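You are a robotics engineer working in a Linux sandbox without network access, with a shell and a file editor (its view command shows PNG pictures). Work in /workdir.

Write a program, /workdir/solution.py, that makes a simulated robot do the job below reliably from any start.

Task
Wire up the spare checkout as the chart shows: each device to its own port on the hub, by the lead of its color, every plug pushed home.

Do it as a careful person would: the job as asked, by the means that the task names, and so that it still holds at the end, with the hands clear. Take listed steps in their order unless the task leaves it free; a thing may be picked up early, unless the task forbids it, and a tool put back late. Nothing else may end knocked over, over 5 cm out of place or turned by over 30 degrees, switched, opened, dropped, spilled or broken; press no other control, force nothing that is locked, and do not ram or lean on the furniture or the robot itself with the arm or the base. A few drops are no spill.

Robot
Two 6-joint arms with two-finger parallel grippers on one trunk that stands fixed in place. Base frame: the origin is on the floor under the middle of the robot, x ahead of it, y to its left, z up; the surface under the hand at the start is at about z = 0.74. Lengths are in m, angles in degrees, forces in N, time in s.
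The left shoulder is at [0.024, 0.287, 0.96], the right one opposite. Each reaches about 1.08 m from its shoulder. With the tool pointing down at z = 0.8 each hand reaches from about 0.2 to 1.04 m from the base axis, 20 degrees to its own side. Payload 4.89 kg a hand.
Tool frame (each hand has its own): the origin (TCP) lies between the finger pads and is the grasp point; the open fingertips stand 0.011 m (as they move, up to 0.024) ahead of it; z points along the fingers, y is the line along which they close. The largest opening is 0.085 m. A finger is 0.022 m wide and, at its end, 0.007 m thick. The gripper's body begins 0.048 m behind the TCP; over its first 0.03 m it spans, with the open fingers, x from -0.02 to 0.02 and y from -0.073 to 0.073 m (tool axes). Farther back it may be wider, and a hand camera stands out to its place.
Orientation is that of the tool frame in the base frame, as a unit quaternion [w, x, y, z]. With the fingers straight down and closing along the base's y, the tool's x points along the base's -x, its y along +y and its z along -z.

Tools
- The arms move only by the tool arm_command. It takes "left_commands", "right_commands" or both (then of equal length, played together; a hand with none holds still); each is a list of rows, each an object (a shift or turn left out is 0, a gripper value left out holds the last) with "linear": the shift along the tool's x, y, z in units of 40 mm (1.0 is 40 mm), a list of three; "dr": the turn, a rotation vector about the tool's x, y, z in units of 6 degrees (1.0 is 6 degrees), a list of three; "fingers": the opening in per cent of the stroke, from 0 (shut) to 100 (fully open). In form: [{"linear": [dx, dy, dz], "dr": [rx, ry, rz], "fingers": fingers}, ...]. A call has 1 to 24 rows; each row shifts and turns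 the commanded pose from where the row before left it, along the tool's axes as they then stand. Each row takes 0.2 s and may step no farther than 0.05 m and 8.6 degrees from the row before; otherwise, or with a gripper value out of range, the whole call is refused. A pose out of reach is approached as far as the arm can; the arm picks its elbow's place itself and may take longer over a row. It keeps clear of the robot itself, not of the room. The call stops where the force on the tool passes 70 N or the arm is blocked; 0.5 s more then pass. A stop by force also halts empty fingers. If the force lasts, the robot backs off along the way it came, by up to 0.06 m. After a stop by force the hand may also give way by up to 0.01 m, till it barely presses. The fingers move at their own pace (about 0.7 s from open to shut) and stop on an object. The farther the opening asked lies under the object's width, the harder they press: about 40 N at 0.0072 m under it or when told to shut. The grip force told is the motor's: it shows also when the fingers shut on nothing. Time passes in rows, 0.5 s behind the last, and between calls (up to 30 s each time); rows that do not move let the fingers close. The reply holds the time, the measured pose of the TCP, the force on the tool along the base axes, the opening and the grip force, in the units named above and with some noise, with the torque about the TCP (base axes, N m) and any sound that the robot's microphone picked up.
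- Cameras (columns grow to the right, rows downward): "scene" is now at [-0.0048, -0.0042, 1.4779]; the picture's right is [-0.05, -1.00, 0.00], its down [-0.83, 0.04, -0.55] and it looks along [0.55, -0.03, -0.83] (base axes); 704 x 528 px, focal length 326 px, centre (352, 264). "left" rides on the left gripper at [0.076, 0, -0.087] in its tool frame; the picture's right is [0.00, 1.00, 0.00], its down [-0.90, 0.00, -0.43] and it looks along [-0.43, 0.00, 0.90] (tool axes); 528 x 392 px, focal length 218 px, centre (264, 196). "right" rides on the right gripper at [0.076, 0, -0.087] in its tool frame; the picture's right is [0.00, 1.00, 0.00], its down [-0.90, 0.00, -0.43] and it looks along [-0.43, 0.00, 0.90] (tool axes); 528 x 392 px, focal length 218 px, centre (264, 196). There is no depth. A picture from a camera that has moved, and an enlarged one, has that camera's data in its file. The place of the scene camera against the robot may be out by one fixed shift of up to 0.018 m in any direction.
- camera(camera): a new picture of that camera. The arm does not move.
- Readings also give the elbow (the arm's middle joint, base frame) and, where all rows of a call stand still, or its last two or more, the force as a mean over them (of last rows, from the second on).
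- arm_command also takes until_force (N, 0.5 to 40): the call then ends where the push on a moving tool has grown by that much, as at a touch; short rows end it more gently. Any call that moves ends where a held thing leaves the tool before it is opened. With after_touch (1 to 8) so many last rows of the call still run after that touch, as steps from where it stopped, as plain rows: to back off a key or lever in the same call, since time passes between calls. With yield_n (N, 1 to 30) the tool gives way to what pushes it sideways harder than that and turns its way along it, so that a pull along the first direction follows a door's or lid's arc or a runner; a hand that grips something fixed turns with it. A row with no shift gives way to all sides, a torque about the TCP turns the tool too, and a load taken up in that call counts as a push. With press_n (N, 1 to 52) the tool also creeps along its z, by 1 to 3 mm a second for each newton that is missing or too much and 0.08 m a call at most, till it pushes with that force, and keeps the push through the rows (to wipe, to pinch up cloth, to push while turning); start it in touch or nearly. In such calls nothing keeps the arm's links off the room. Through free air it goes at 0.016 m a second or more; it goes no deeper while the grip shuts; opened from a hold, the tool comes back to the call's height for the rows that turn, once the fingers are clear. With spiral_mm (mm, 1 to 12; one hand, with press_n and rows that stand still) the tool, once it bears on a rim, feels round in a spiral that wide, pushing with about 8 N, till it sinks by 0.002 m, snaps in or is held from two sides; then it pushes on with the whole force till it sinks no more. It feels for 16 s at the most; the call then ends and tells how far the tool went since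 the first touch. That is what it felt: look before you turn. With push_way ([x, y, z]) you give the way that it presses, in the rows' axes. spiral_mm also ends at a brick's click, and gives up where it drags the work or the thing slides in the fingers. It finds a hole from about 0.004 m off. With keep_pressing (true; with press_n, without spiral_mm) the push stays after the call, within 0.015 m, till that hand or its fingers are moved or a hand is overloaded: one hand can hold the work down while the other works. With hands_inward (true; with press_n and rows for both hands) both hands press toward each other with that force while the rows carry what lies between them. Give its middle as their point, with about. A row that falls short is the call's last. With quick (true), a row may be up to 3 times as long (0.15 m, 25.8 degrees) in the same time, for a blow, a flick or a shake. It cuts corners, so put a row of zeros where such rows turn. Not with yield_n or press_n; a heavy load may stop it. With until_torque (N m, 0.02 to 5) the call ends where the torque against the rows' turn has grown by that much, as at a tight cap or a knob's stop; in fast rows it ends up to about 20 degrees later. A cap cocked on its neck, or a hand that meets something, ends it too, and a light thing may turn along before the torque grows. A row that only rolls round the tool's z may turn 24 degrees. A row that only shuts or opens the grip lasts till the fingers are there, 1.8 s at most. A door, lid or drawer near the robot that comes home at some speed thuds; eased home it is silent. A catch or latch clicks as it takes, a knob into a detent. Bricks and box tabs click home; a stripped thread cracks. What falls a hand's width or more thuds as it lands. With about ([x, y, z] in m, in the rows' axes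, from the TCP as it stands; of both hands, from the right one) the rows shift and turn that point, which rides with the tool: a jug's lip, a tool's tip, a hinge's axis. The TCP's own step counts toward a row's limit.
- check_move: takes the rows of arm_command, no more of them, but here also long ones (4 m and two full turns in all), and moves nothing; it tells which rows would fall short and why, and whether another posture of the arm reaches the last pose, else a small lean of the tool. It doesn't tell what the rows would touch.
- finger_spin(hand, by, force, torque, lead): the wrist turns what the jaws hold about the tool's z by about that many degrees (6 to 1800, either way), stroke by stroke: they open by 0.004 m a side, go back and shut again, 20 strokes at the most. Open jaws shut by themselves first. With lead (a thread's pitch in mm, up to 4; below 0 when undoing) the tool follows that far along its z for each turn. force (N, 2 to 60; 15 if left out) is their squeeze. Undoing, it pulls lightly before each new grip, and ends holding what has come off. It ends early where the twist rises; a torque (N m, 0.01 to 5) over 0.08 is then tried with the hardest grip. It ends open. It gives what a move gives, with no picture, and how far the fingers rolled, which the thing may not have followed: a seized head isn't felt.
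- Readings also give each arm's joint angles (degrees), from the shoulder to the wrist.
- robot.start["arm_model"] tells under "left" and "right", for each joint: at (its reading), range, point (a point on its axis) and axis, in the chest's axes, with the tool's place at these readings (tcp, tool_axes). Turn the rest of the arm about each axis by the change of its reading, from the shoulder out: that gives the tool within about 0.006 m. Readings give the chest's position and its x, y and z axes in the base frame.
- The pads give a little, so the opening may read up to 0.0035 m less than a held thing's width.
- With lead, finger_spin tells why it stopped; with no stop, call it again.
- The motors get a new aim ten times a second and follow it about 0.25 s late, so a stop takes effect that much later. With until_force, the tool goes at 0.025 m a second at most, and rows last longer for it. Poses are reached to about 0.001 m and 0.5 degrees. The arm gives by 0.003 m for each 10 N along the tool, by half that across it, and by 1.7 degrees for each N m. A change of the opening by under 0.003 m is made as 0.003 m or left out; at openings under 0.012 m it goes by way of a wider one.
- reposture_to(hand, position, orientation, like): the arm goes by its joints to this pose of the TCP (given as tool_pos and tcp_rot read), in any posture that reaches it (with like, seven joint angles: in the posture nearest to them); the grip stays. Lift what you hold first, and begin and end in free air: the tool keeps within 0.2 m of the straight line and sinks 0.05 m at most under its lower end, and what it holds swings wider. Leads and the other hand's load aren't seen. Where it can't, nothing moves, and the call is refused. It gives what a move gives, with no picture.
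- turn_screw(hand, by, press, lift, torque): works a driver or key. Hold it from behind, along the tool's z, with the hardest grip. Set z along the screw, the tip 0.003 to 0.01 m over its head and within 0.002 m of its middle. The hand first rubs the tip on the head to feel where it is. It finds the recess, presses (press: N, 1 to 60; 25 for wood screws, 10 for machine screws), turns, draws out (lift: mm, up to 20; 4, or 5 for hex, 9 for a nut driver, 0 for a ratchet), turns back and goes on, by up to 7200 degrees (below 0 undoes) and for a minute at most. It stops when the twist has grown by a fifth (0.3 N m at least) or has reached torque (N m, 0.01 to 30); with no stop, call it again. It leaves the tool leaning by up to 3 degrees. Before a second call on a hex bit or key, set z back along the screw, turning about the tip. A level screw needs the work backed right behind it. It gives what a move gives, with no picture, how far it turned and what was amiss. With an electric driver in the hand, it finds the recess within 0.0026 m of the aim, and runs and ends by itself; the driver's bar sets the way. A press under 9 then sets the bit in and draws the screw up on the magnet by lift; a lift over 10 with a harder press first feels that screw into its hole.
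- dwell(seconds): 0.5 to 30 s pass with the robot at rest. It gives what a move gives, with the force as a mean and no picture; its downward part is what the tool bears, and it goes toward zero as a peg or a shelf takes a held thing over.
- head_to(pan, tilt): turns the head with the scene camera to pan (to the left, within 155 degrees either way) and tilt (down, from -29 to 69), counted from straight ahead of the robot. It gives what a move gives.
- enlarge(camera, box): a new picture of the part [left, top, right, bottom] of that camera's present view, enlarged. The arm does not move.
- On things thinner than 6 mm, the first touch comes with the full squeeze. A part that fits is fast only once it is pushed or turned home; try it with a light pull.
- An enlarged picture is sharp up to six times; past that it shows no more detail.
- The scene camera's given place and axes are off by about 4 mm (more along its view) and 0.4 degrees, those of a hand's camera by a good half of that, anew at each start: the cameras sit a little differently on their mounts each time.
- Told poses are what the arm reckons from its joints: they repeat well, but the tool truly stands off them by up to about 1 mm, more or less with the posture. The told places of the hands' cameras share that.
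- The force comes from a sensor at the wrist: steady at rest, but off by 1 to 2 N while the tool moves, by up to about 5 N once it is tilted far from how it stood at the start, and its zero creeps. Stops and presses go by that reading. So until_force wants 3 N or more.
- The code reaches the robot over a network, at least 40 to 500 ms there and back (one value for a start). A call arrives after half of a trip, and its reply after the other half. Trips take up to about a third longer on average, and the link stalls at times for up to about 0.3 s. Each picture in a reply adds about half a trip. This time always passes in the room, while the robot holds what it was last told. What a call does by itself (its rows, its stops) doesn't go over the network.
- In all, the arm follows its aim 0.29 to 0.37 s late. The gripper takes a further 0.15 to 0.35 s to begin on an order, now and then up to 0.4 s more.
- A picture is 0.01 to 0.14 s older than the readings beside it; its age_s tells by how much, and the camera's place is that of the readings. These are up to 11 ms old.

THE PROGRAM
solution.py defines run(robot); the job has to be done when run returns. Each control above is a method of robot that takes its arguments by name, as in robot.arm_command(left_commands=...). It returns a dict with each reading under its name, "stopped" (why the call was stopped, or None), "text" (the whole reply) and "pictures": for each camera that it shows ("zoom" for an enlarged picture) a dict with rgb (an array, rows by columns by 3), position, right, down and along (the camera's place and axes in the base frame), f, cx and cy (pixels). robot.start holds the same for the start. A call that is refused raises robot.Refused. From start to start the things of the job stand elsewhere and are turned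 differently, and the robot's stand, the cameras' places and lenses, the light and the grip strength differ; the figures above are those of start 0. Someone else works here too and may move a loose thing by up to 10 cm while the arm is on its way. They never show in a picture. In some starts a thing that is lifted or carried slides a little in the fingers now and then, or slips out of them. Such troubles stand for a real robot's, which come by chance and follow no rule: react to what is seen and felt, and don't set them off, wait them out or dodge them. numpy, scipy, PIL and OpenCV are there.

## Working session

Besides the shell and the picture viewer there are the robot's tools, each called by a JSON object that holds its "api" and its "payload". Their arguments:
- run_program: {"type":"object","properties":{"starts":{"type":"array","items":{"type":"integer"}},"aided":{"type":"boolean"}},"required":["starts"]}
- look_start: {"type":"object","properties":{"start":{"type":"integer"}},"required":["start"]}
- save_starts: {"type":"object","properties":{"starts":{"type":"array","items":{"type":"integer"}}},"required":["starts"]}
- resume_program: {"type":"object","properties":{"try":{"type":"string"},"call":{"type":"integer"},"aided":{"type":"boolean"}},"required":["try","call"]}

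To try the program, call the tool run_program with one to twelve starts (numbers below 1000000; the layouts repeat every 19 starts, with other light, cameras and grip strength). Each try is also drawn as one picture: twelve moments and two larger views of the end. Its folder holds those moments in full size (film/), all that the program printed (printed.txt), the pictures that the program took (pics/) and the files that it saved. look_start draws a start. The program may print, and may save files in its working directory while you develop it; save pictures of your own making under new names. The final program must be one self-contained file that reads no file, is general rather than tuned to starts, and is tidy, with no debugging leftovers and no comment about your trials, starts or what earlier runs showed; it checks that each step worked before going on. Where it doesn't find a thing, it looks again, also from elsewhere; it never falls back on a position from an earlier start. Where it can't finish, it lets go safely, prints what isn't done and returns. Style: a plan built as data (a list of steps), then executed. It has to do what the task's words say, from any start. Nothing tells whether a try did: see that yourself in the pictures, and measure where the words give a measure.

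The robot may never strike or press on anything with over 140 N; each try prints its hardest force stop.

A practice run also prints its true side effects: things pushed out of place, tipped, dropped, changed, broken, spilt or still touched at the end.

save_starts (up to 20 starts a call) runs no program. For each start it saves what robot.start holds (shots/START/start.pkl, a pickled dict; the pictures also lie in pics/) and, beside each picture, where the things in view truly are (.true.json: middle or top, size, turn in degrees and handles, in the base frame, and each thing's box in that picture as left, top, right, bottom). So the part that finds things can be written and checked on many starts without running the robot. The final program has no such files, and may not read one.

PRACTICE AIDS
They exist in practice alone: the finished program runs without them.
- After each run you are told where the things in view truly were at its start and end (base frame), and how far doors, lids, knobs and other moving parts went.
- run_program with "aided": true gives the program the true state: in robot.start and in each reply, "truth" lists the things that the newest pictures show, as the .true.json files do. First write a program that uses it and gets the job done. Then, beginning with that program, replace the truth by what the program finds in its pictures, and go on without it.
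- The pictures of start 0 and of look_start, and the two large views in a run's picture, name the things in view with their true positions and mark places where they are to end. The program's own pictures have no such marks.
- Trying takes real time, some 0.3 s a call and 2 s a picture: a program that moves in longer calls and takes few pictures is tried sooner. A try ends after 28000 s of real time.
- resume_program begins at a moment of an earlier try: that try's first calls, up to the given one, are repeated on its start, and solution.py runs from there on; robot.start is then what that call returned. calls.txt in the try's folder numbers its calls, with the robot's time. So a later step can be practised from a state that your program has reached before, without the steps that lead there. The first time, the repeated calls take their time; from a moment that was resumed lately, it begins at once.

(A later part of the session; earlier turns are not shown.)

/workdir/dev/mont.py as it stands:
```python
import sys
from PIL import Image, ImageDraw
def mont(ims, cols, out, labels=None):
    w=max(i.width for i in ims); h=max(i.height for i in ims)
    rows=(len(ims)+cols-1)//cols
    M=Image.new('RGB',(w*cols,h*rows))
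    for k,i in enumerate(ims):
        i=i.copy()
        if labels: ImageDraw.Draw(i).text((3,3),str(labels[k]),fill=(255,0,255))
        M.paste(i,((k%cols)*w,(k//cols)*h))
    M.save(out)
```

View /workdir/dev/m0.png

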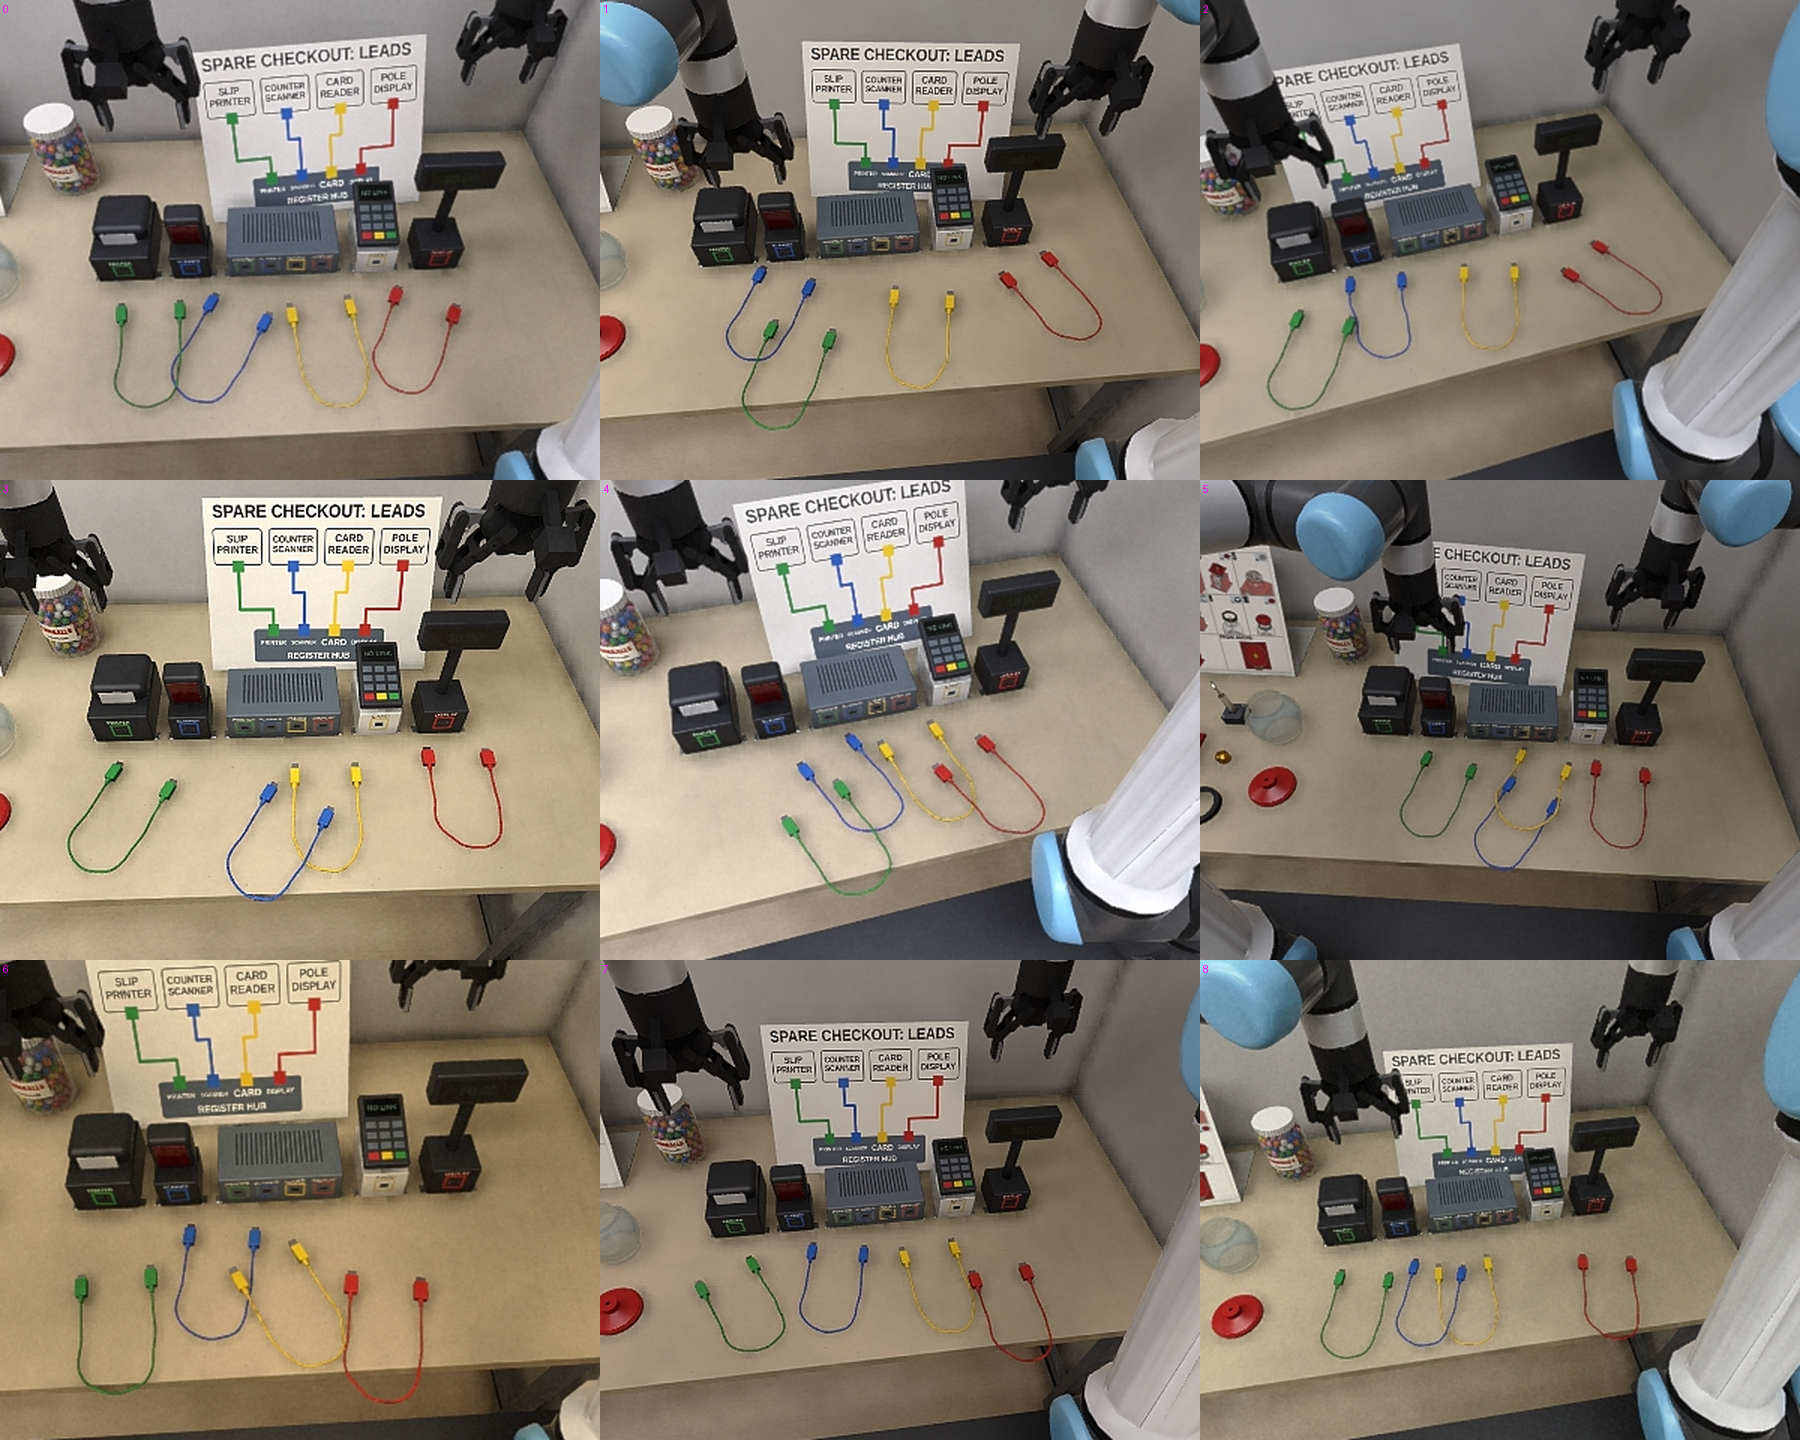

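View /workdir/dev/m1.png

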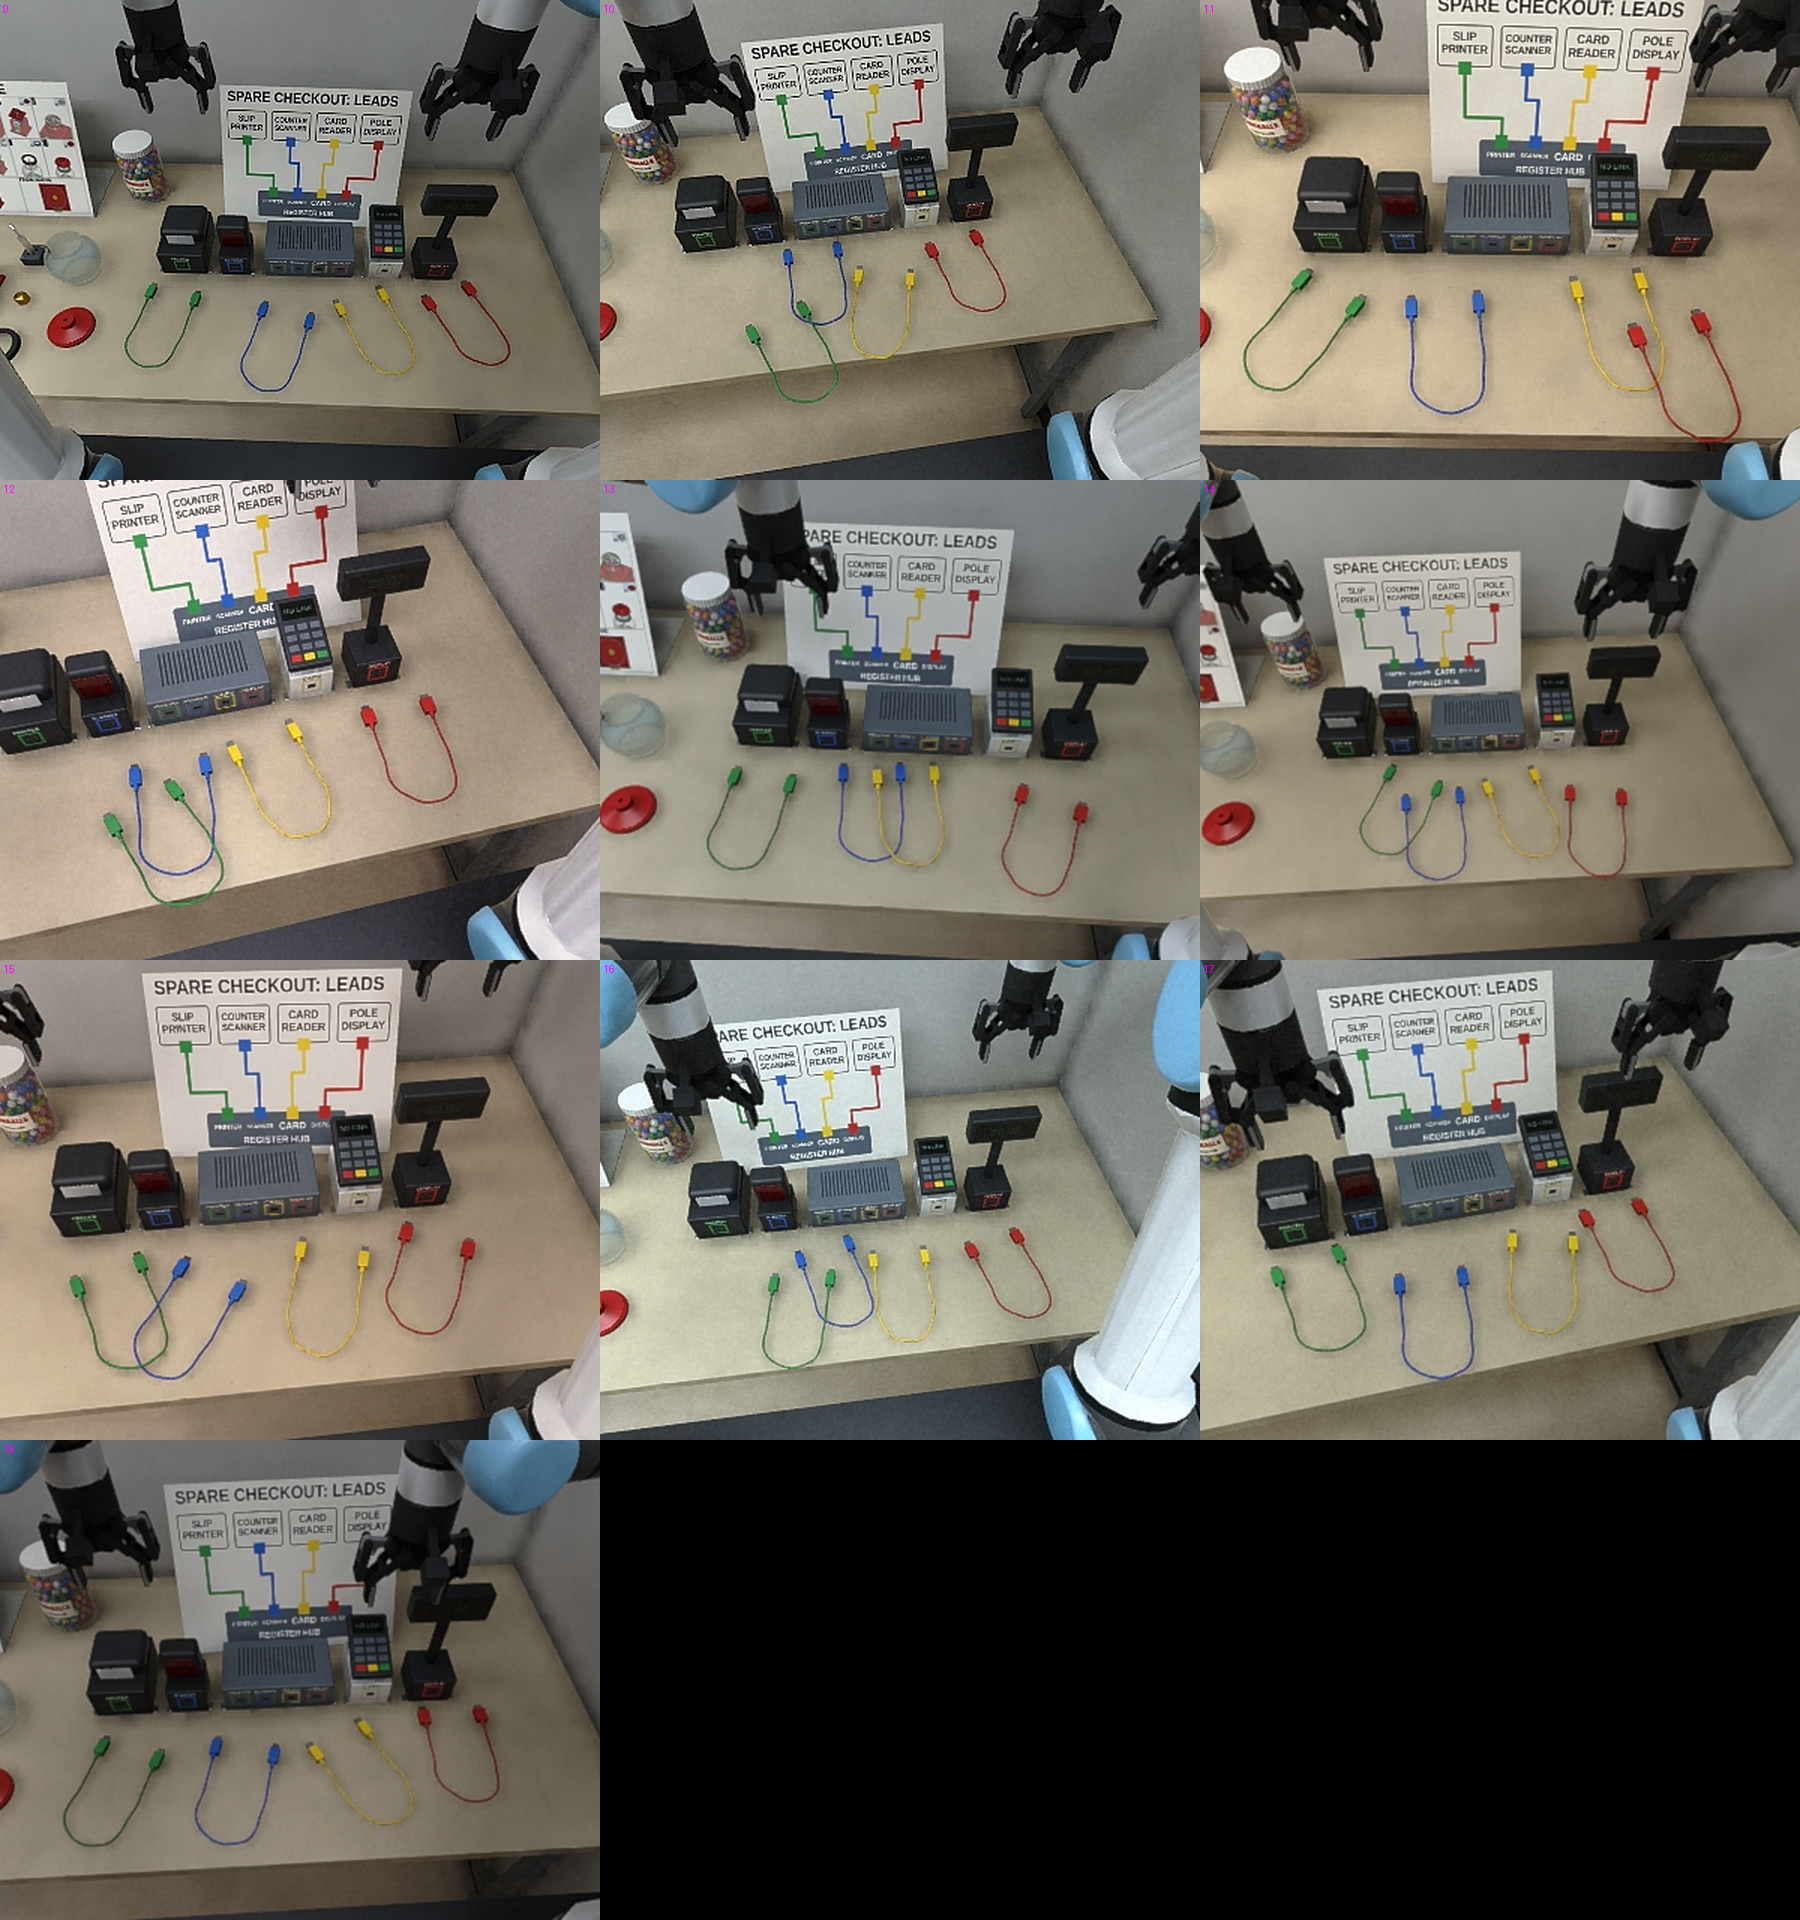

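```bash
cd /workdir; cat > dev/base.py <<'E'
import numpy as np, pickle, time
from scipy.spatial.transform import Rotation as Rot

def quat_R(q):
    return Rot.from_quat([q[1], q[2], q[3], q[0]]).as_matrix()

def tool_R(yaw, tilt):
    down = np.diag([-1.0, 1.0, -1.0])
    return Rot.from_euler('z', yaw, degrees=True).as_matrix() @ Rot.from_euler('y', -tilt, degrees=True).as_matrix() @ down

class Arm:
    def __init__(self, robot, side):
        self.robot, self.side = robot, side
        self.take(robot.start)
    def take(self, r):
        self.r = r
        self.p = np.array(r[self.side + '_tool_pos'], float)
        self.R = quat_R(r[self.side + '_tcp_rot'])
        self.F = np.array(r[self.side + '_ft_force'], float)
        self.opening = r[self.side + '_opening']
    def rows(self, p, R, step=0.04, turn=7.0, fingers=None):
        rv = Rot.from_matrix(self.R.T @ R).as_rotvec()
        d = np.asarray(p) - self.p
        n = max(1, int(np.ceil(max(np.linalg.norm(d) / step, np.degrees(np.linalg.norm(rv)) / turn))))
        out = []
        for k in range(n):
            Rk = self.R @ Rot.from_rotvec(rv * k / n).as_matrix()
            row = {'linear': (Rk.T @ d / n / 0.04).tolist(), 'dr': (np.degrees(rv) / n / 6).tolist()}
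            if fingers is not None: row['fingers'] = fingers
            out.append(row)
        return out
    def send(self, rows, **kw):
        for i in range(0, len(rows), 24):
            r = self.robot.arm_command(**{self.side + '_commands': rows[i:i+24]}, **kw)
            self.take(r)
            if r['stopped']: print('STOP', r['stopped']); break
        return r
    def go(self, p, R=None, step=0.04, turn=7.0, fingers=None, **kw):
        R = self.R if R is None else R
        return self.send(self.rows(p, R, step, turn, fingers), **kw)
E
cat dev/base.py > solution.py; cat >> solution.py <<'E'

def run(robot):
    import os
    print(os.getcwd(), os.listdir('.'), os.path.exists('/workdir/dev/base.py'))
    print([m for m in dir(robot) if not m.startswith('_')])
    print(robot.start.get('truth'))
    L, R = Arm(robot, 'left'), Arm(robot, 'right')
    robot.enlarge(camera='scene', box=[210, 160, 370, 280])
    robot.enlarge(camera='scene', box=[340, 150, 500, 270])
    r = L.go([0.42, 0.17, 0.88], tool_R(0, 20))
    print(r['text']); print(r.keys(), r['pictures'].keys())
    r = L.go([0.47, 0.17, 0.80], tool_R(0, 25))
    print(r['text'])
    robot.enlarge(camera='left', box=[132, 98, 396, 294])
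    r = L.go([0.47, 0.0, 0.80], tool_R(0, 25))
    robot.enlarge(camera='left', box=[132, 98, 396, 294])
    r = L.go([0.47, -0.06, 0.80], tool_R(0, 25))
    r = robot.enlarge(camera='left', box=[176, 130, 352, 261])
    print(r['text']); print({k: (v.shape if k=='rgb' else v) for k, v in r['pictures']['zoom'].items()})
    r = L.go([0.456, -0.031, 0.80], tool_R(0, 0))
    robot.enlarge(camera='left', box=[176, 130, 352, 261])
    r = L.go([0.42, 0.25, 0.95], tool_R(0, 0))
    r = R.go([0.45, -0.30, 1.05], tool_R(0, 0))
    r = R.go([0.47, -0.25, 0.80], tool_R(0, 25))
    robot.enlarge(camera='right', box=[132, 98, 396, 294])
    r = R.go([0.42, -0.30, 0.95], tool_R(0, 0))
    print(r.get('truth'))
E
```

```text
(no output)
```

{"api": "run_program", "payload": {"starts": [0], "aided": true}}

```text
start 0: the program ran to its end; ended at 17 s after 16 calls; force stops 0; side effects: none; picture: runs/003_start0/film.png
truly, at the start (base frame, m): green lead middle [0.366, 0.208, 0.744]; green plug middle [0.475, 0.164, 0.746], turned -86.0 degrees; green plug middle [0.472, 0.265, 0.746], turned -83.0 degrees; blue lead middle [0.369, 0.111, 0.743]; blue plug middle [0.443, 0.017, 0.746], turned -116.0 degrees; blue plug middle [0.488, 0.111, 0.746], turned -115.0 degrees; yellow lead middle [0.354, -0.095, 0.743]; yellow plug middle [0.456, -0.031, 0.747], turned -83.0 degrees; yellow plug middle [0.468, -0.134, 0.747], turned -83.0 degrees; red lead middle [0.37, -0.219, 0.743]; red plug middle [0.489, -0.217, 0.746], turned -115.0 degrees; red plug middle [0.445, -0.312, 0.746], turned -115.0 degrees; wiring chart middle [0.8, -0.087, 0.873], turned -84.0 degrees
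truly, at the end (base frame, m): green lead middle [0.366, 0.208, 0.744]; green plug middle [0.475, 0.164, 0.746], turned -86.0 degrees; green plug middle [0.472, 0.265, 0.746], turned -83.0 degrees; blue lead middle [0.369, 0.111, 0.743]; blue plug middle [0.443, 0.017, 0.746], turned -116.0 degrees; blue plug middle [0.488, 0.111, 0.746], turned -115.0 degrees; yellow lead middle [0.354, -0.095, 0.743]; yellow plug middle [0.456, -0.031, 0.747], turned -83.0 degrees; yellow plug middle [0.468, -0.134, 0.747], turned -83.0 degrees; red lead middle [0.37, -0.219, 0.743]; red plug middle [0.489, -0.217, 0.746], turned -115.0 degrees; red plug middle [0.445, -0.312, 0.746], turned -115.0 degrees; machine lid middle [0.398, 0.48, 0.755], turned 90.0 degrees; globe middle [0.548, 0.505, 0.788], turned 90.0 degrees; lock knob middle [0.463, 0.61, 0.75], turned 90.0 degrees; sealing ring middle [0.343, 0.615, 0.746], turned 90.0 degrees
'f': 651.1, 'cx': 264.0, 'cy': 197.5, 'age_s': 0.024, 'rgb': (392, 528, 3)}
[{'name': 'green lead', 'centre': [0.366, 0.208, 0.744], 'corners': [[0.318, 0.243, 0.742], [0.314, 0.169, 0.745], [0.452, 0.163, 0.746], [0.449, 0.262, 0.746]], 'top_z': 0.746}, {'name': 'green plug', 'centre': [0.475, 0.164, 0.746], 'size': [0.018, 0.012, 0.049], 'yaw': -86.0, 'tilt': 89, 'foot_top_z': [0.74, 0.753]}, {'name': 'green plug', 'centre': [0.472, 0.265, 0.746], 'size': [0.018, 0.012, 0.049], 'yaw': -83.0, 'tilt': 90, 'foot_top_z': [0.74, 0.752]}, {'name': 'blue lead', 'centre': [0.369, 0.111, 0.743], 'corners': [[0.306, 0.1, 0.742], [0.423, 0.027, 0.746], [0.468, 0.121, 0.746], [0.348, 0.167, 0.742]], 'top_z': 0.746}, {'name': 'blue plug', 'centre': [0.443, 0.017, 0.746], 'size': [0.018, 0.012, 0.049], 'yaw': -116.0, 'tilt': 90, 'foot_top_z': [0.74, 0.752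]}, {'name': 'blue plug', 'centre': [0.488, 0.111, 0.746], 'size': [0.018, 0.012, 0.049], 'yaw': -115.0, 'tilt': 90, 'foot_top_z': [0.74, 0.752]}, {'name': 'yellow lead', 'centre': [0.354, -0.095, 0.743], 'corners': [[0.297, -0.069, 0.742], [0.302, -0.132, 0.742], [0.444, -0.137, 0.747], [0.432, -0.034, 0.747]], 'top_z': 0.747}, {'name': 'yellow plug', 'centre': [0.456, -0.031, 0.747], 'size': [0.016, 0.014, 0.053], 'yaw': -83.0, 'tilt': 90, 'foot_top_z': [0.74, 0.754]}, {'name': 'yellow plug', 'centre': [0.468, -0.134, 0.747], 'size': [0.016, 0.014, 0.053], 'yaw': -83.0, 'tilt': 90, 'foot_top_z': [0.74, 0.754]}, {'name': 'red lead', 'centre': [0.37, -0.219, 0.743], 'corners': [[0.306, -0.225, 0.742], [0.425, -0.302, 0.746], [0.469, -0.208, 0.746], [0.353, -0.163, 0.742]], 'top_z': 0.746}, {'name': 'red plug', 'centre': [0.489, -0.217, 0.746], 'size': [0.021, 0.012, 0.049], 'yaw': -115.0, 'tilt': 90, 'foot_top_z': [0.74, 0.752]}, {'name': 'red plug', 'centre': [0.445, -0.312, 0.746], 'size': [0.021, 0.012, 0.049], 'yaw': -115.0, 'tilt': 90, 'foot_top_z': [0.74, 0.752]}, {'name': 'machine lid', 'centre': [0.398, 0.48, 0.755], 'size': [0.097, 0.097, 0.031], 'yaw': 90.0, 'tilt': 0, 'foot_top_z': [0.74, 0.771]}, {'name': 'globe', 'centre': [0.548, 0.505, 0.788], 'size': [0.119, 0.119, 0.096], 'yaw': 90.0, 'tilt': 0, 'foot_top_z': [0.74, 0.836]}, {'name': 'lock knob', 'centre': [0.463, 0.61, 0.75], 'size': [0.028, 0.028, 0.021], 'yaw': 90.0, 'tilt': 0, 'foot_top_z': [0.74, 0.761]}, {'name': 'sealing ring', 'centre': [0.343, 0.615, 0.746], 'size': [0.088, 0.088, 0.012], 'yaw': 90.0, 'tilt': 0, 'foot_top_z': [0.74, 0.752]}]
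```

```bash
cd /workdir; ls -R runs/003_start0; cut -c1-400 runs/003_start0/printed.txt; cat runs/003_start0/calls.txt | cut -c1-200
```

```text
runs/003_start0:
calls.txt
film
film.png
pics
printed.txt
solution.py

runs/003_start0/film:
00_0s.png
01_0s.png
02_5s.png
03_5s.png
04_5s.png
05_10s.png
06_10s.png
07_16s.png
08_16s.png
09_16s.png
10_17s.png
11_17s.png

runs/003_start0/pics:
000_left.json
000_left.png
000_right.json
000_right.png
000_scene.json
000_scene.png
001_zoom.json
001_zoom.png
002_zoom.json
002_zoom.png
005_zoom.json
005_zoom.png
008_zoom.json
008_zoom.png
010_zoom.json
010_zoom.png
012_zoom.json
012_zoom.png
017_zoom.json
017_zoom.png
/workdir/runs/003_start0 ['.link', 'solution.py', 'printed.txt', 'pics'] True
['Refused', 'start']
[{'name': 'green lead', 'centre': [0.366, 0.208, 0.744], 'corners': [[0.318, 0.243, 0.742], [0.314, 0.169, 0.745], [0.452, 0.163, 0.746], [0.449, 0.262, 0.746]], 'top_z': 0.746}, {'name': 'green plug', 'centre': [0.475, 0.164, 0.746], 'size': [0.018, 0.012, 0.049], 'yaw': -86.0, 'tilt': 89, 'foot_top_z': [0.74, 0.753]}, {'name': 'green plug', 'centre': [0.472, 0.265, 0.746], 'size': [0.018, 0.012,
time_s: 2.0
left_tool_pos: [0.4201, 0.1703, 0.8802]
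left_tcp_rot: [0.175, 0.0, 0.985, 0.001]
left_ft_force: [-1.9, 0.2, 0.7]
left_torque: [-0.01, -0.23, -0.02]
left_opening: 0.0852
left_gripper_force: 0.0
left_joint angles: [21.0, 1.8, 0.0, 140.4, 161.1, 97.2, 19.9]
left_elbow: [0.0702, 0.4092, 1.385]
right_tool_pos: [0.7157, -0.3654, 1.0218]
right_tcp_rot: [0.001, -0.001, 1.0, -0.001]
right_ft_force: [0.0, -0.2, -0.1]
right_torque: [0.02, 0.01, 0.0]
right_opening: 0.0852
right_gripper_force: 0.0
right_joint angles: [-6.9, 22.4, 0.0, 80.7, 103.3, 90.1, -7.0]
right_elbow: [0.2219, -0.4329, 1.3531]
left joints allow a turn about the tool's z of: [190.0, -150.0]
chest position: [-0.0001, 0.0, 0.9601]
chest axes: [[1.0, 0.0001, 0.0], [-0.0001, 1.0, 0.0001], [0.0, -0.0001, 1.0]]
head pan, tilt: [-3.0, 56.4]
dict_keys(['stopped', 'text', 'time_s', 'left_tool_pos', 'left_tcp_rot', 'left_ft_force', 'left_torque', 'left_opening', 'left_gripper_force', 'left_joint angles', 'left_elbow', 'right_tool_pos', 'right_tcp_rot', 'right_ft_force', 'right_torque', 'right_opening', 'right_gripper_force', 'right_joint angles', 'right_elbow', "left joints allow a turn about the tool's z of", 'chest position', 'chest a
time_s: 3.3
left_tool_pos: [0.4697, 0.1696, 0.8]
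left_tcp_rot: [0.212, -0.001, 0.977, 0.0]
left_ft_force: [-2.0, 0.3, 0.8]
left_torque: [-0.04, -0.22, -0.04]
left_opening: 0.0852
left_gripper_force: 0.1
left_joint angles: [19.3, 22.3, 0.0, 139.6, 185.2, 97.9, 17.8]
left_elbow: [0.2099, 0.3601, 1.3531]
right_tool_pos: [0.7156, -0.3655, 1.0219]
right_tcp_rot: [0.001, -0.001, 1.0, -0.002]
right_ft_force: [0.0, 0.1, -0.3]
right_torque: [-0.02, 0.01, 0.0]
right_opening: 0.0852
right_gripper_force: 0.0
right_joint angles: [-6.9, 22.4, 0.0, 80.7, 103.3, 90.2, -7.0]
right_elbow: [0.2219, -0.4329, 1.3531]
left joints allow a turn about the tool's z of: [190.0, -150.0]
chest position: [-0.0002, 0.0, 0.9601]
chest axes: [[1.0, -0.0001, 0.0001], [0.0001, 1.0, 0.0], [-0.0001, 0.0, 1.0]]
head pan, tilt: [-3.0, 56.4]
2.99 times; it has an f, cx and cy of its own
{'position': array([ 0.3645, -0.0606,  0.8475]), 'right': array([-0.001,  1.   ,  0.001]), 'down': array([ 6.335e-01, -2.000e-04,  7.738e-01]), 'along': array([ 0.7738,  0.0015, -0.6335]), 'f': 651.1, 'cx': 264.0, 'cy': 197.5, 'age_s': 0.024, 'rgb': (392, 528, 3)}
[{'name': 'green lead', 'centre': [0.366, 0.208, 0.744], 'corners': [[0.318, 0.243, 0.742], [0.314, 0.169, 0.745], [0.452, 0.163, 0.746], [0.449, 0.262, 0.746]], 'top_z': 0.746}, {'name': 'green plug', 'centre': [0.475, 0.164, 0.746], 'size': [0.018, 0.012, 0.049], 'yaw': -86.0, 'tilt': 89, 'foot_top_z': [0.74, 0.753]}, {'name': 'green plug', 'centre': [0.472, 0.265, 0.746], 'size': [0.018, 0.012,
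1 0.1 s enlarge
2 0.1 s enlarge
3 2.0 s arm_command
4 3.3 s arm_command
5 3.3 s enlarge
6 5.0 s arm_command
7 5.1 s enlarge
8 6.2 s arm_command
9 6.2 s enlarge
10 7.7 s arm_command
11 7.8 s enlarge
12 10.3 s arm_command
13 12.5 s arm_command
14 14.7 s arm_command
15 14.8 s enlarge
16 16.5 s arm_command
```

View /workdir/runs/003_start0/film.png

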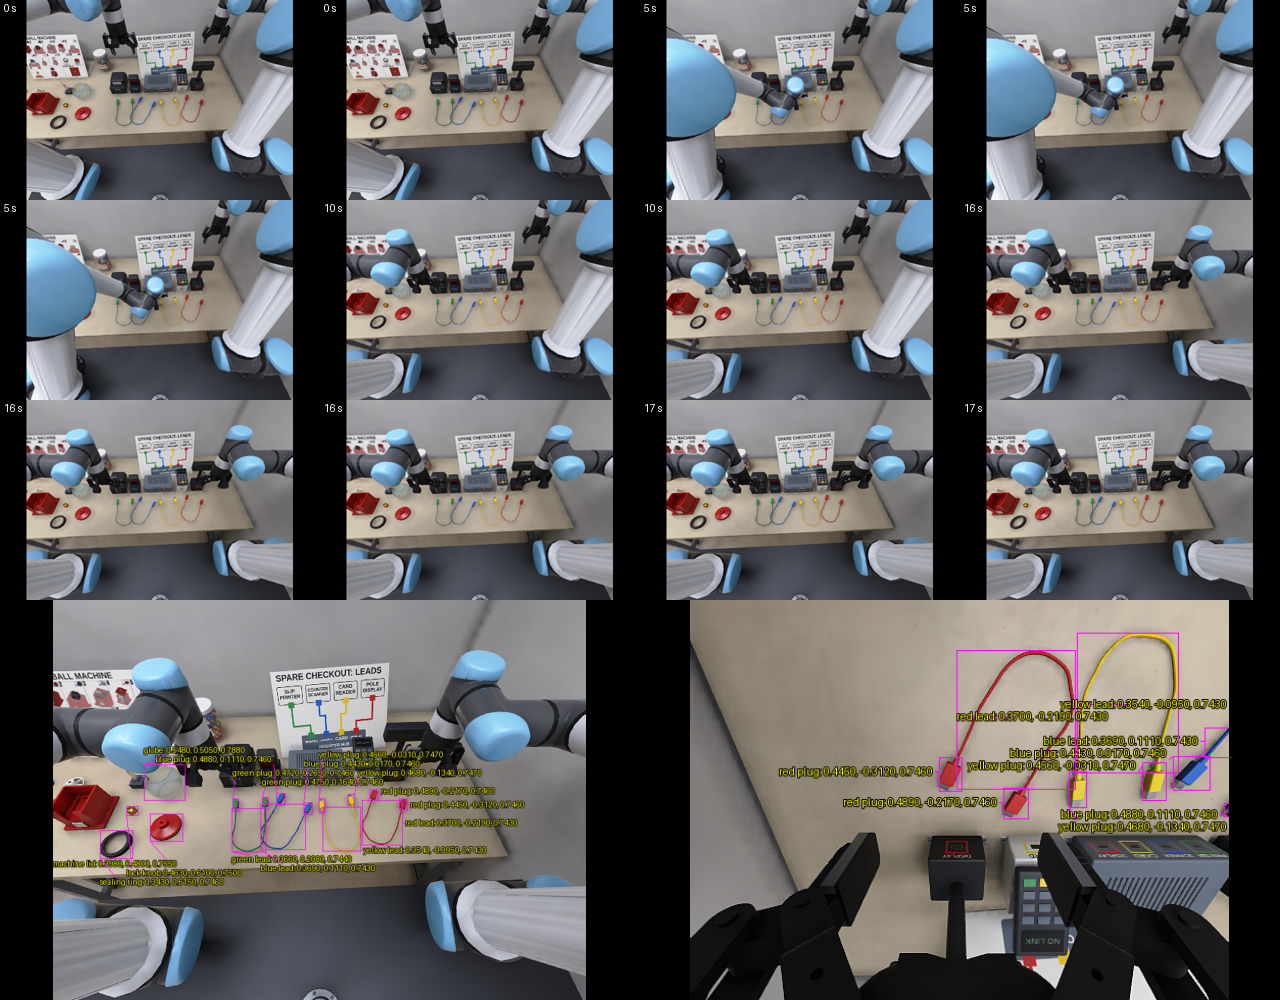

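```bash
cd /workdir; python3 -c "
import sys; sys.path.insert(0,'dev')
from mont import *
d='runs/003_start0/pics/'
ims=[Image.open(d+f'{k:03d}_zoom.png') for k in (1,2)]
mont(ims,2,'dev/a.png')
ims=[Image.open(d+f'{k:03d}_zoom.png').rotate(180).resize((792,588),Image.LANCZOS) for k in (5,8,10,12,17)]
mont(ims,2,'dev/b.png')
"; grep -a dict_keys runs/003_start0/printed.txt
```

```text
dict_keys(['stopped', 'text', 'time_s', 'left_tool_pos', 'left_tcp_rot', 'left_ft_force', 'left_torque', 'left_opening', 'left_gripper_force', 'left_joint angles', 'left_elbow', 'right_tool_pos', 'right_tcp_rot', 'right_ft_force', 'right_torque', 'right_opening', 'right_gripper_force', 'right_joint angles', 'right_elbow', "left joints allow a turn about the tool's z of", 'chest position', 'chest axes', 'head pan, tilt', 'truth', 'pictures']) dict_keys([])
```

View /workdir/dev/a.png

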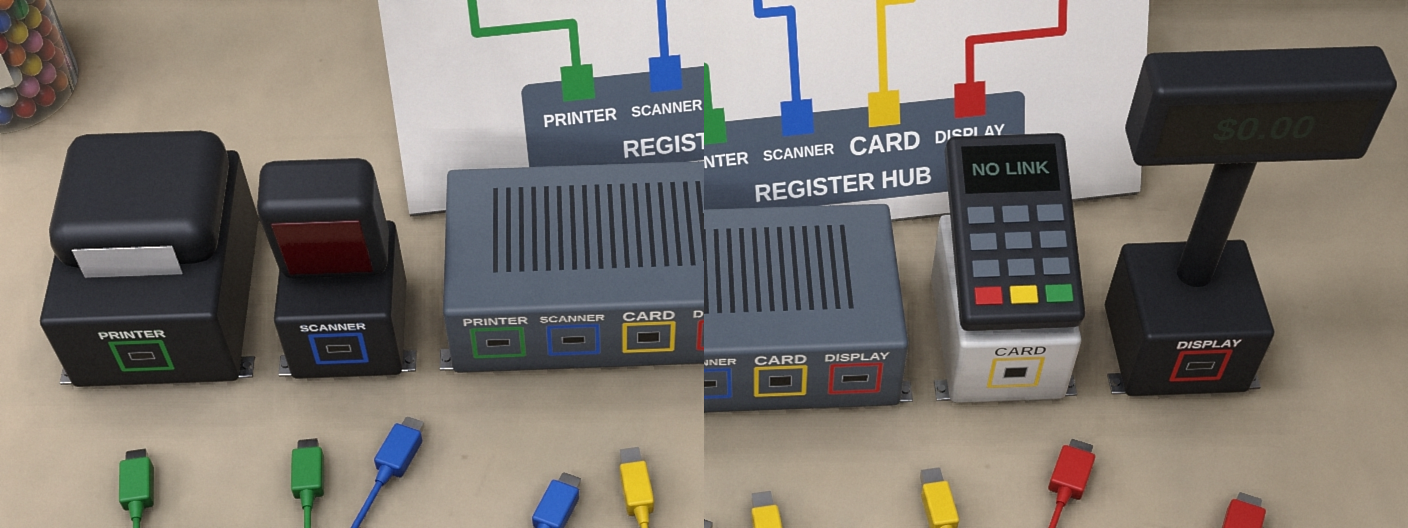

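View /workdir/dev/b.png

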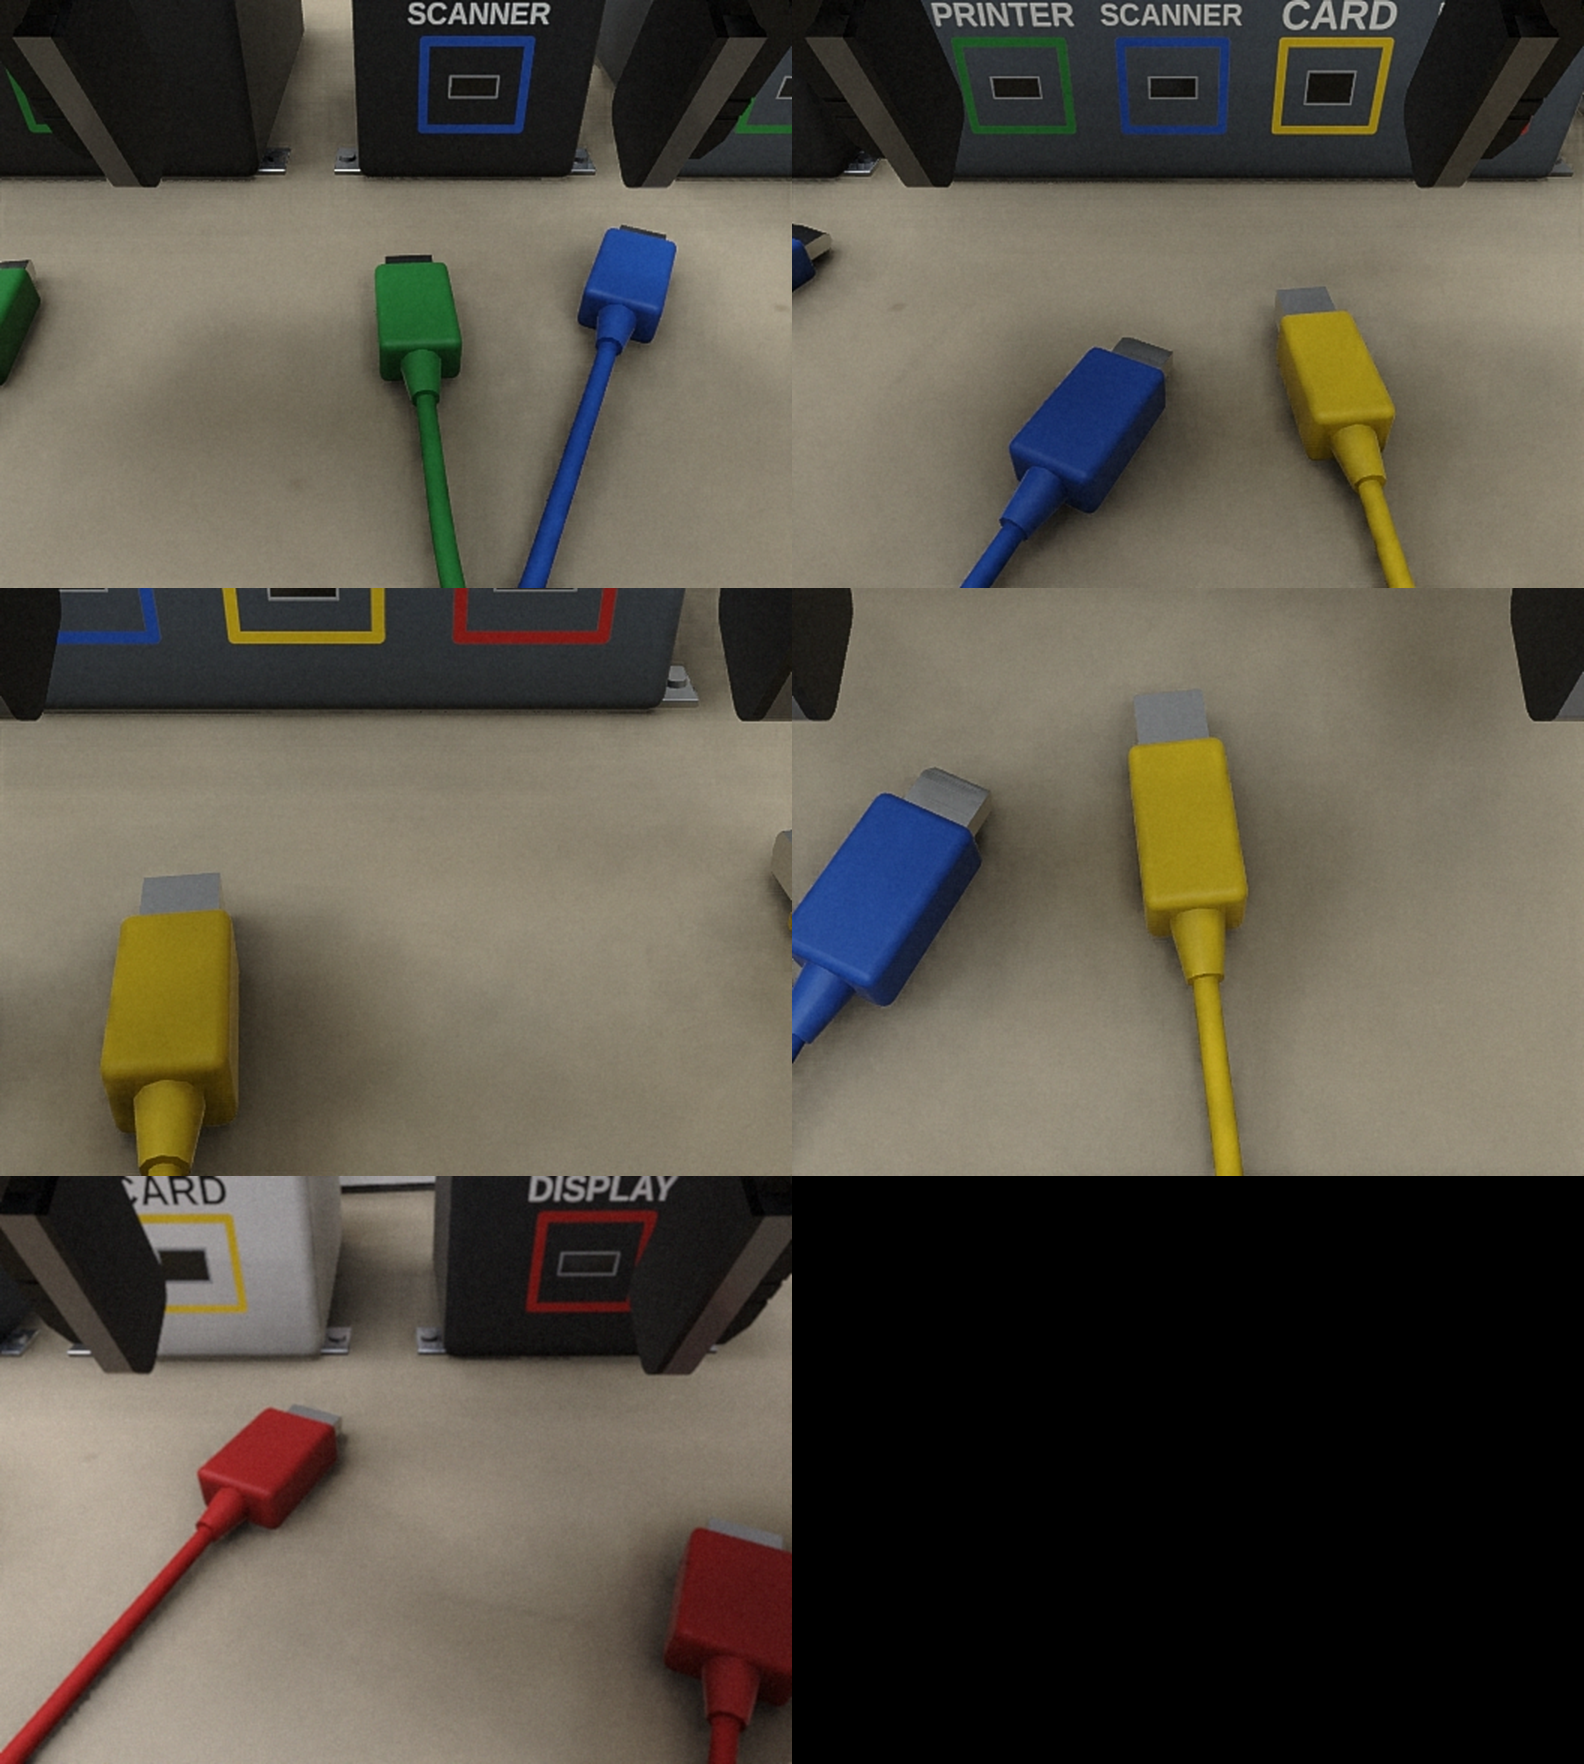

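```bash
cd /workdir; cat > dev/util.py <<'E'
import json, numpy as np, cv2, glob
from PIL import Image
class V:
    def __init__(s, pic):
        s.rgb=pic['rgb']; s.o=np.array(pic['position'],float)
        M=np.array([pic['right'],pic['down'],pic['along']],float); u,_,vt=np.linalg.svd(M); s.M=u@vt
        s.f,s.cx,s.cy=pic['f'],pic['cx'],pic['cy']
    def proj(s,P):
        q=(np.asarray(P)-s.o)@s.M.T
        return np.stack([s.f*q[...,0]/q[...,2]+s.cx-.5,s.f*q[...,1]/q[...,2]+s.cy-.5],-1)
    def ray(s,uv):
        uv=np.asarray(uv,float)
        d=np.stack([(uv[...,0]+.5-s.cx)/s.f,(uv[...,1]+.5-s.cy)/s.f,np.ones(uv.shape[:-1])],-1)@s.M
        return d/np.linalg.norm(d,axis=-1,keepdims=True)
    def hit(s,uv,axis,val):
        d=s.ray(uv); return s.o+d*((val-s.o[axis])/d[...,axis])[...,None]
def loadpic(p):
    j=json.load(open(p.replace('.png','.json'))); j['rgb']=np.array(Image.open(p).convert('RGB')); return j
def load(p): return V(loadpic(p))
def tri(vs,uvs):
    A=np.zeros((3,3));b=np.zeros(3)
    for v,uv in zip(vs,uvs):
        d=v.ray(uv);P=np.eye(3)-np.outer(d,d);A+=P;b+=P@v.o
    return np.linalg.solve(A,b)
E
python3 - <<'E'
import sys; sys.path.insert(0,'/workdir/dev')
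from util import *
d='/workdir/runs/003_start0/pics/'
a,b=load(d+'008_zoom.png'),load(d+'010_zoom.png')
def un(x,y): return (527-x/1.5,391-y/1.5)
p=tri([a,b],[un(1272-792,134),un(231,642-588)]); print(p)
p=tri([a,b],[un(1376-792,134),un(384,642-588)]); print(p)
x=p[0]
for n,(u,v) in dict(g=(1016,87),b=(1172,87),y=(1330,87),ytop=(1335,37),bot=(1200,178)).items(): print(n,a.hit(un(u-792,v),0,x))
s1,s2=load(d+'001_zoom.png'),load(d+'002_zoom.png')
for n,(u,v) in dict(g=(141,356),b=(338,348),hg=(497,342),hb=(573,339),hy=(648,337)).items(): print(n,s1.hit((u,v),2,0.772))
for n,(u,v) in dict(hy=(780,381),hr=(855,378),y=(1015,372),r=(1199,365)).items(): print(n,s2.hit((u-704,v),2,0.772))
print(json.load(open(d+'001_zoom.json')))
import pickle
sys.path.insert(0,'/workdir/dev')
from base import quat_R
for s in range(6):
    st=pickle.load(open(f'/workdir/shots/{s}/start.pkl','rb'))
    for h in ('left','right'):
        R=quat_R(st[h+'_tcp_rot']); v=V(st['pictures'][h])
        print(s,h,np.round(R.T@(v.o-st[h+'_tool_pos']),4),np.round(v.M@R,4)[2])
from mont import *
ims=[Image.fromarray(pickle.load(open(f'/workdir/shots/{s}/start.pkl','rb'))['pictures'][h]['rgb']).crop((100,200,430,392)) for s in range(10) for h in ('left','right')]
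mont(ims,4,'/workdir/dev/a.png')
E
```

```text
[ 0.55125984 -0.02642887  0.75753017]
[ 0.54968666 -0.0580178   0.75827568]
g [0.54968666 0.04971598 0.77282701]
b [0.54968666 0.0041574  0.77281979]
y [ 0.54968666 -0.04194353  0.77281249]
ytop [ 0.54968666 -0.04137026  0.78707987]
bot [ 0.54968666 -0.00435967  0.74283076]
g [0.5545429  0.26711253 0.772     ]
b [0.55453303 0.14545978 0.772     ]
hg [0.5541626  0.04657847 0.772     ]
hb [ 0.55408965 -0.00089451  0.772     ]
hy [ 0.55325385 -0.04783352  0.772     ]
hy [ 0.55332588 -0.04801844  0.772     ]
hr [ 0.55327585 -0.09512383  0.772     ]
y [ 0.55284938 -0.19603244  0.772     ]
r [ 0.55243586 -0.31283589  0.772     ]
{'position': [-0.0048, -0.0041, 1.4779], 'right': [-0.0517, -0.9987, 0.0], 'down': [-0.8316, 0.043, -0.5536], 'along': [0.5529, -0.0286, -0.8328], 'f': 1433.9, 'cx': 624.8, 'cy': 457.6, 'age_s': 0.018}
0 left [ 0.0754  0.0002 -0.0873] [-4.329e-01 -3.000e-04  9.014e-01]
0 right [ 0.0762  0.0002 -0.0878] [-4.317e-01  6.000e-04  9.020e-01]
1 left [ 0.076  -0.0005 -0.0876] [-4.298e-01 -6.000e-04  9.029e-01]
1 right [ 0.0754 -0.0002 -0.0876] [-4.292e-01 -3.000e-04  9.032e-01]
2 left [ 0.0753  0.     -0.0874] [-0.429   0.0015  0.9033]
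2 right [ 0.0759  0.0002 -0.0875] [-0.4301  0.002   0.9028]
3 left [ 0.0755 -0.0002 -0.0874] [-4.271e-01  6.000e-04  9.042e-01]
3 right [ 0.0752  0.     -0.0877] [-0.4283  0.0013  0.9036]
4 left [ 0.0761 -0.0005 -0.0872] [-0.431  -0.0013  0.9024]
4 right [ 0.0753 -0.0006 -0.0882] [-4.298e-01 -4.000e-04  9.029e-01]
5 left [ 0.0758 -0.0006 -0.0877] [-4.291e-01  4.000e-04  9.033e-01]
5 right [ 0.0756 -0.0003 -0.0878] [-4.297e-01 -3.000e-04  9.030e-01]
```

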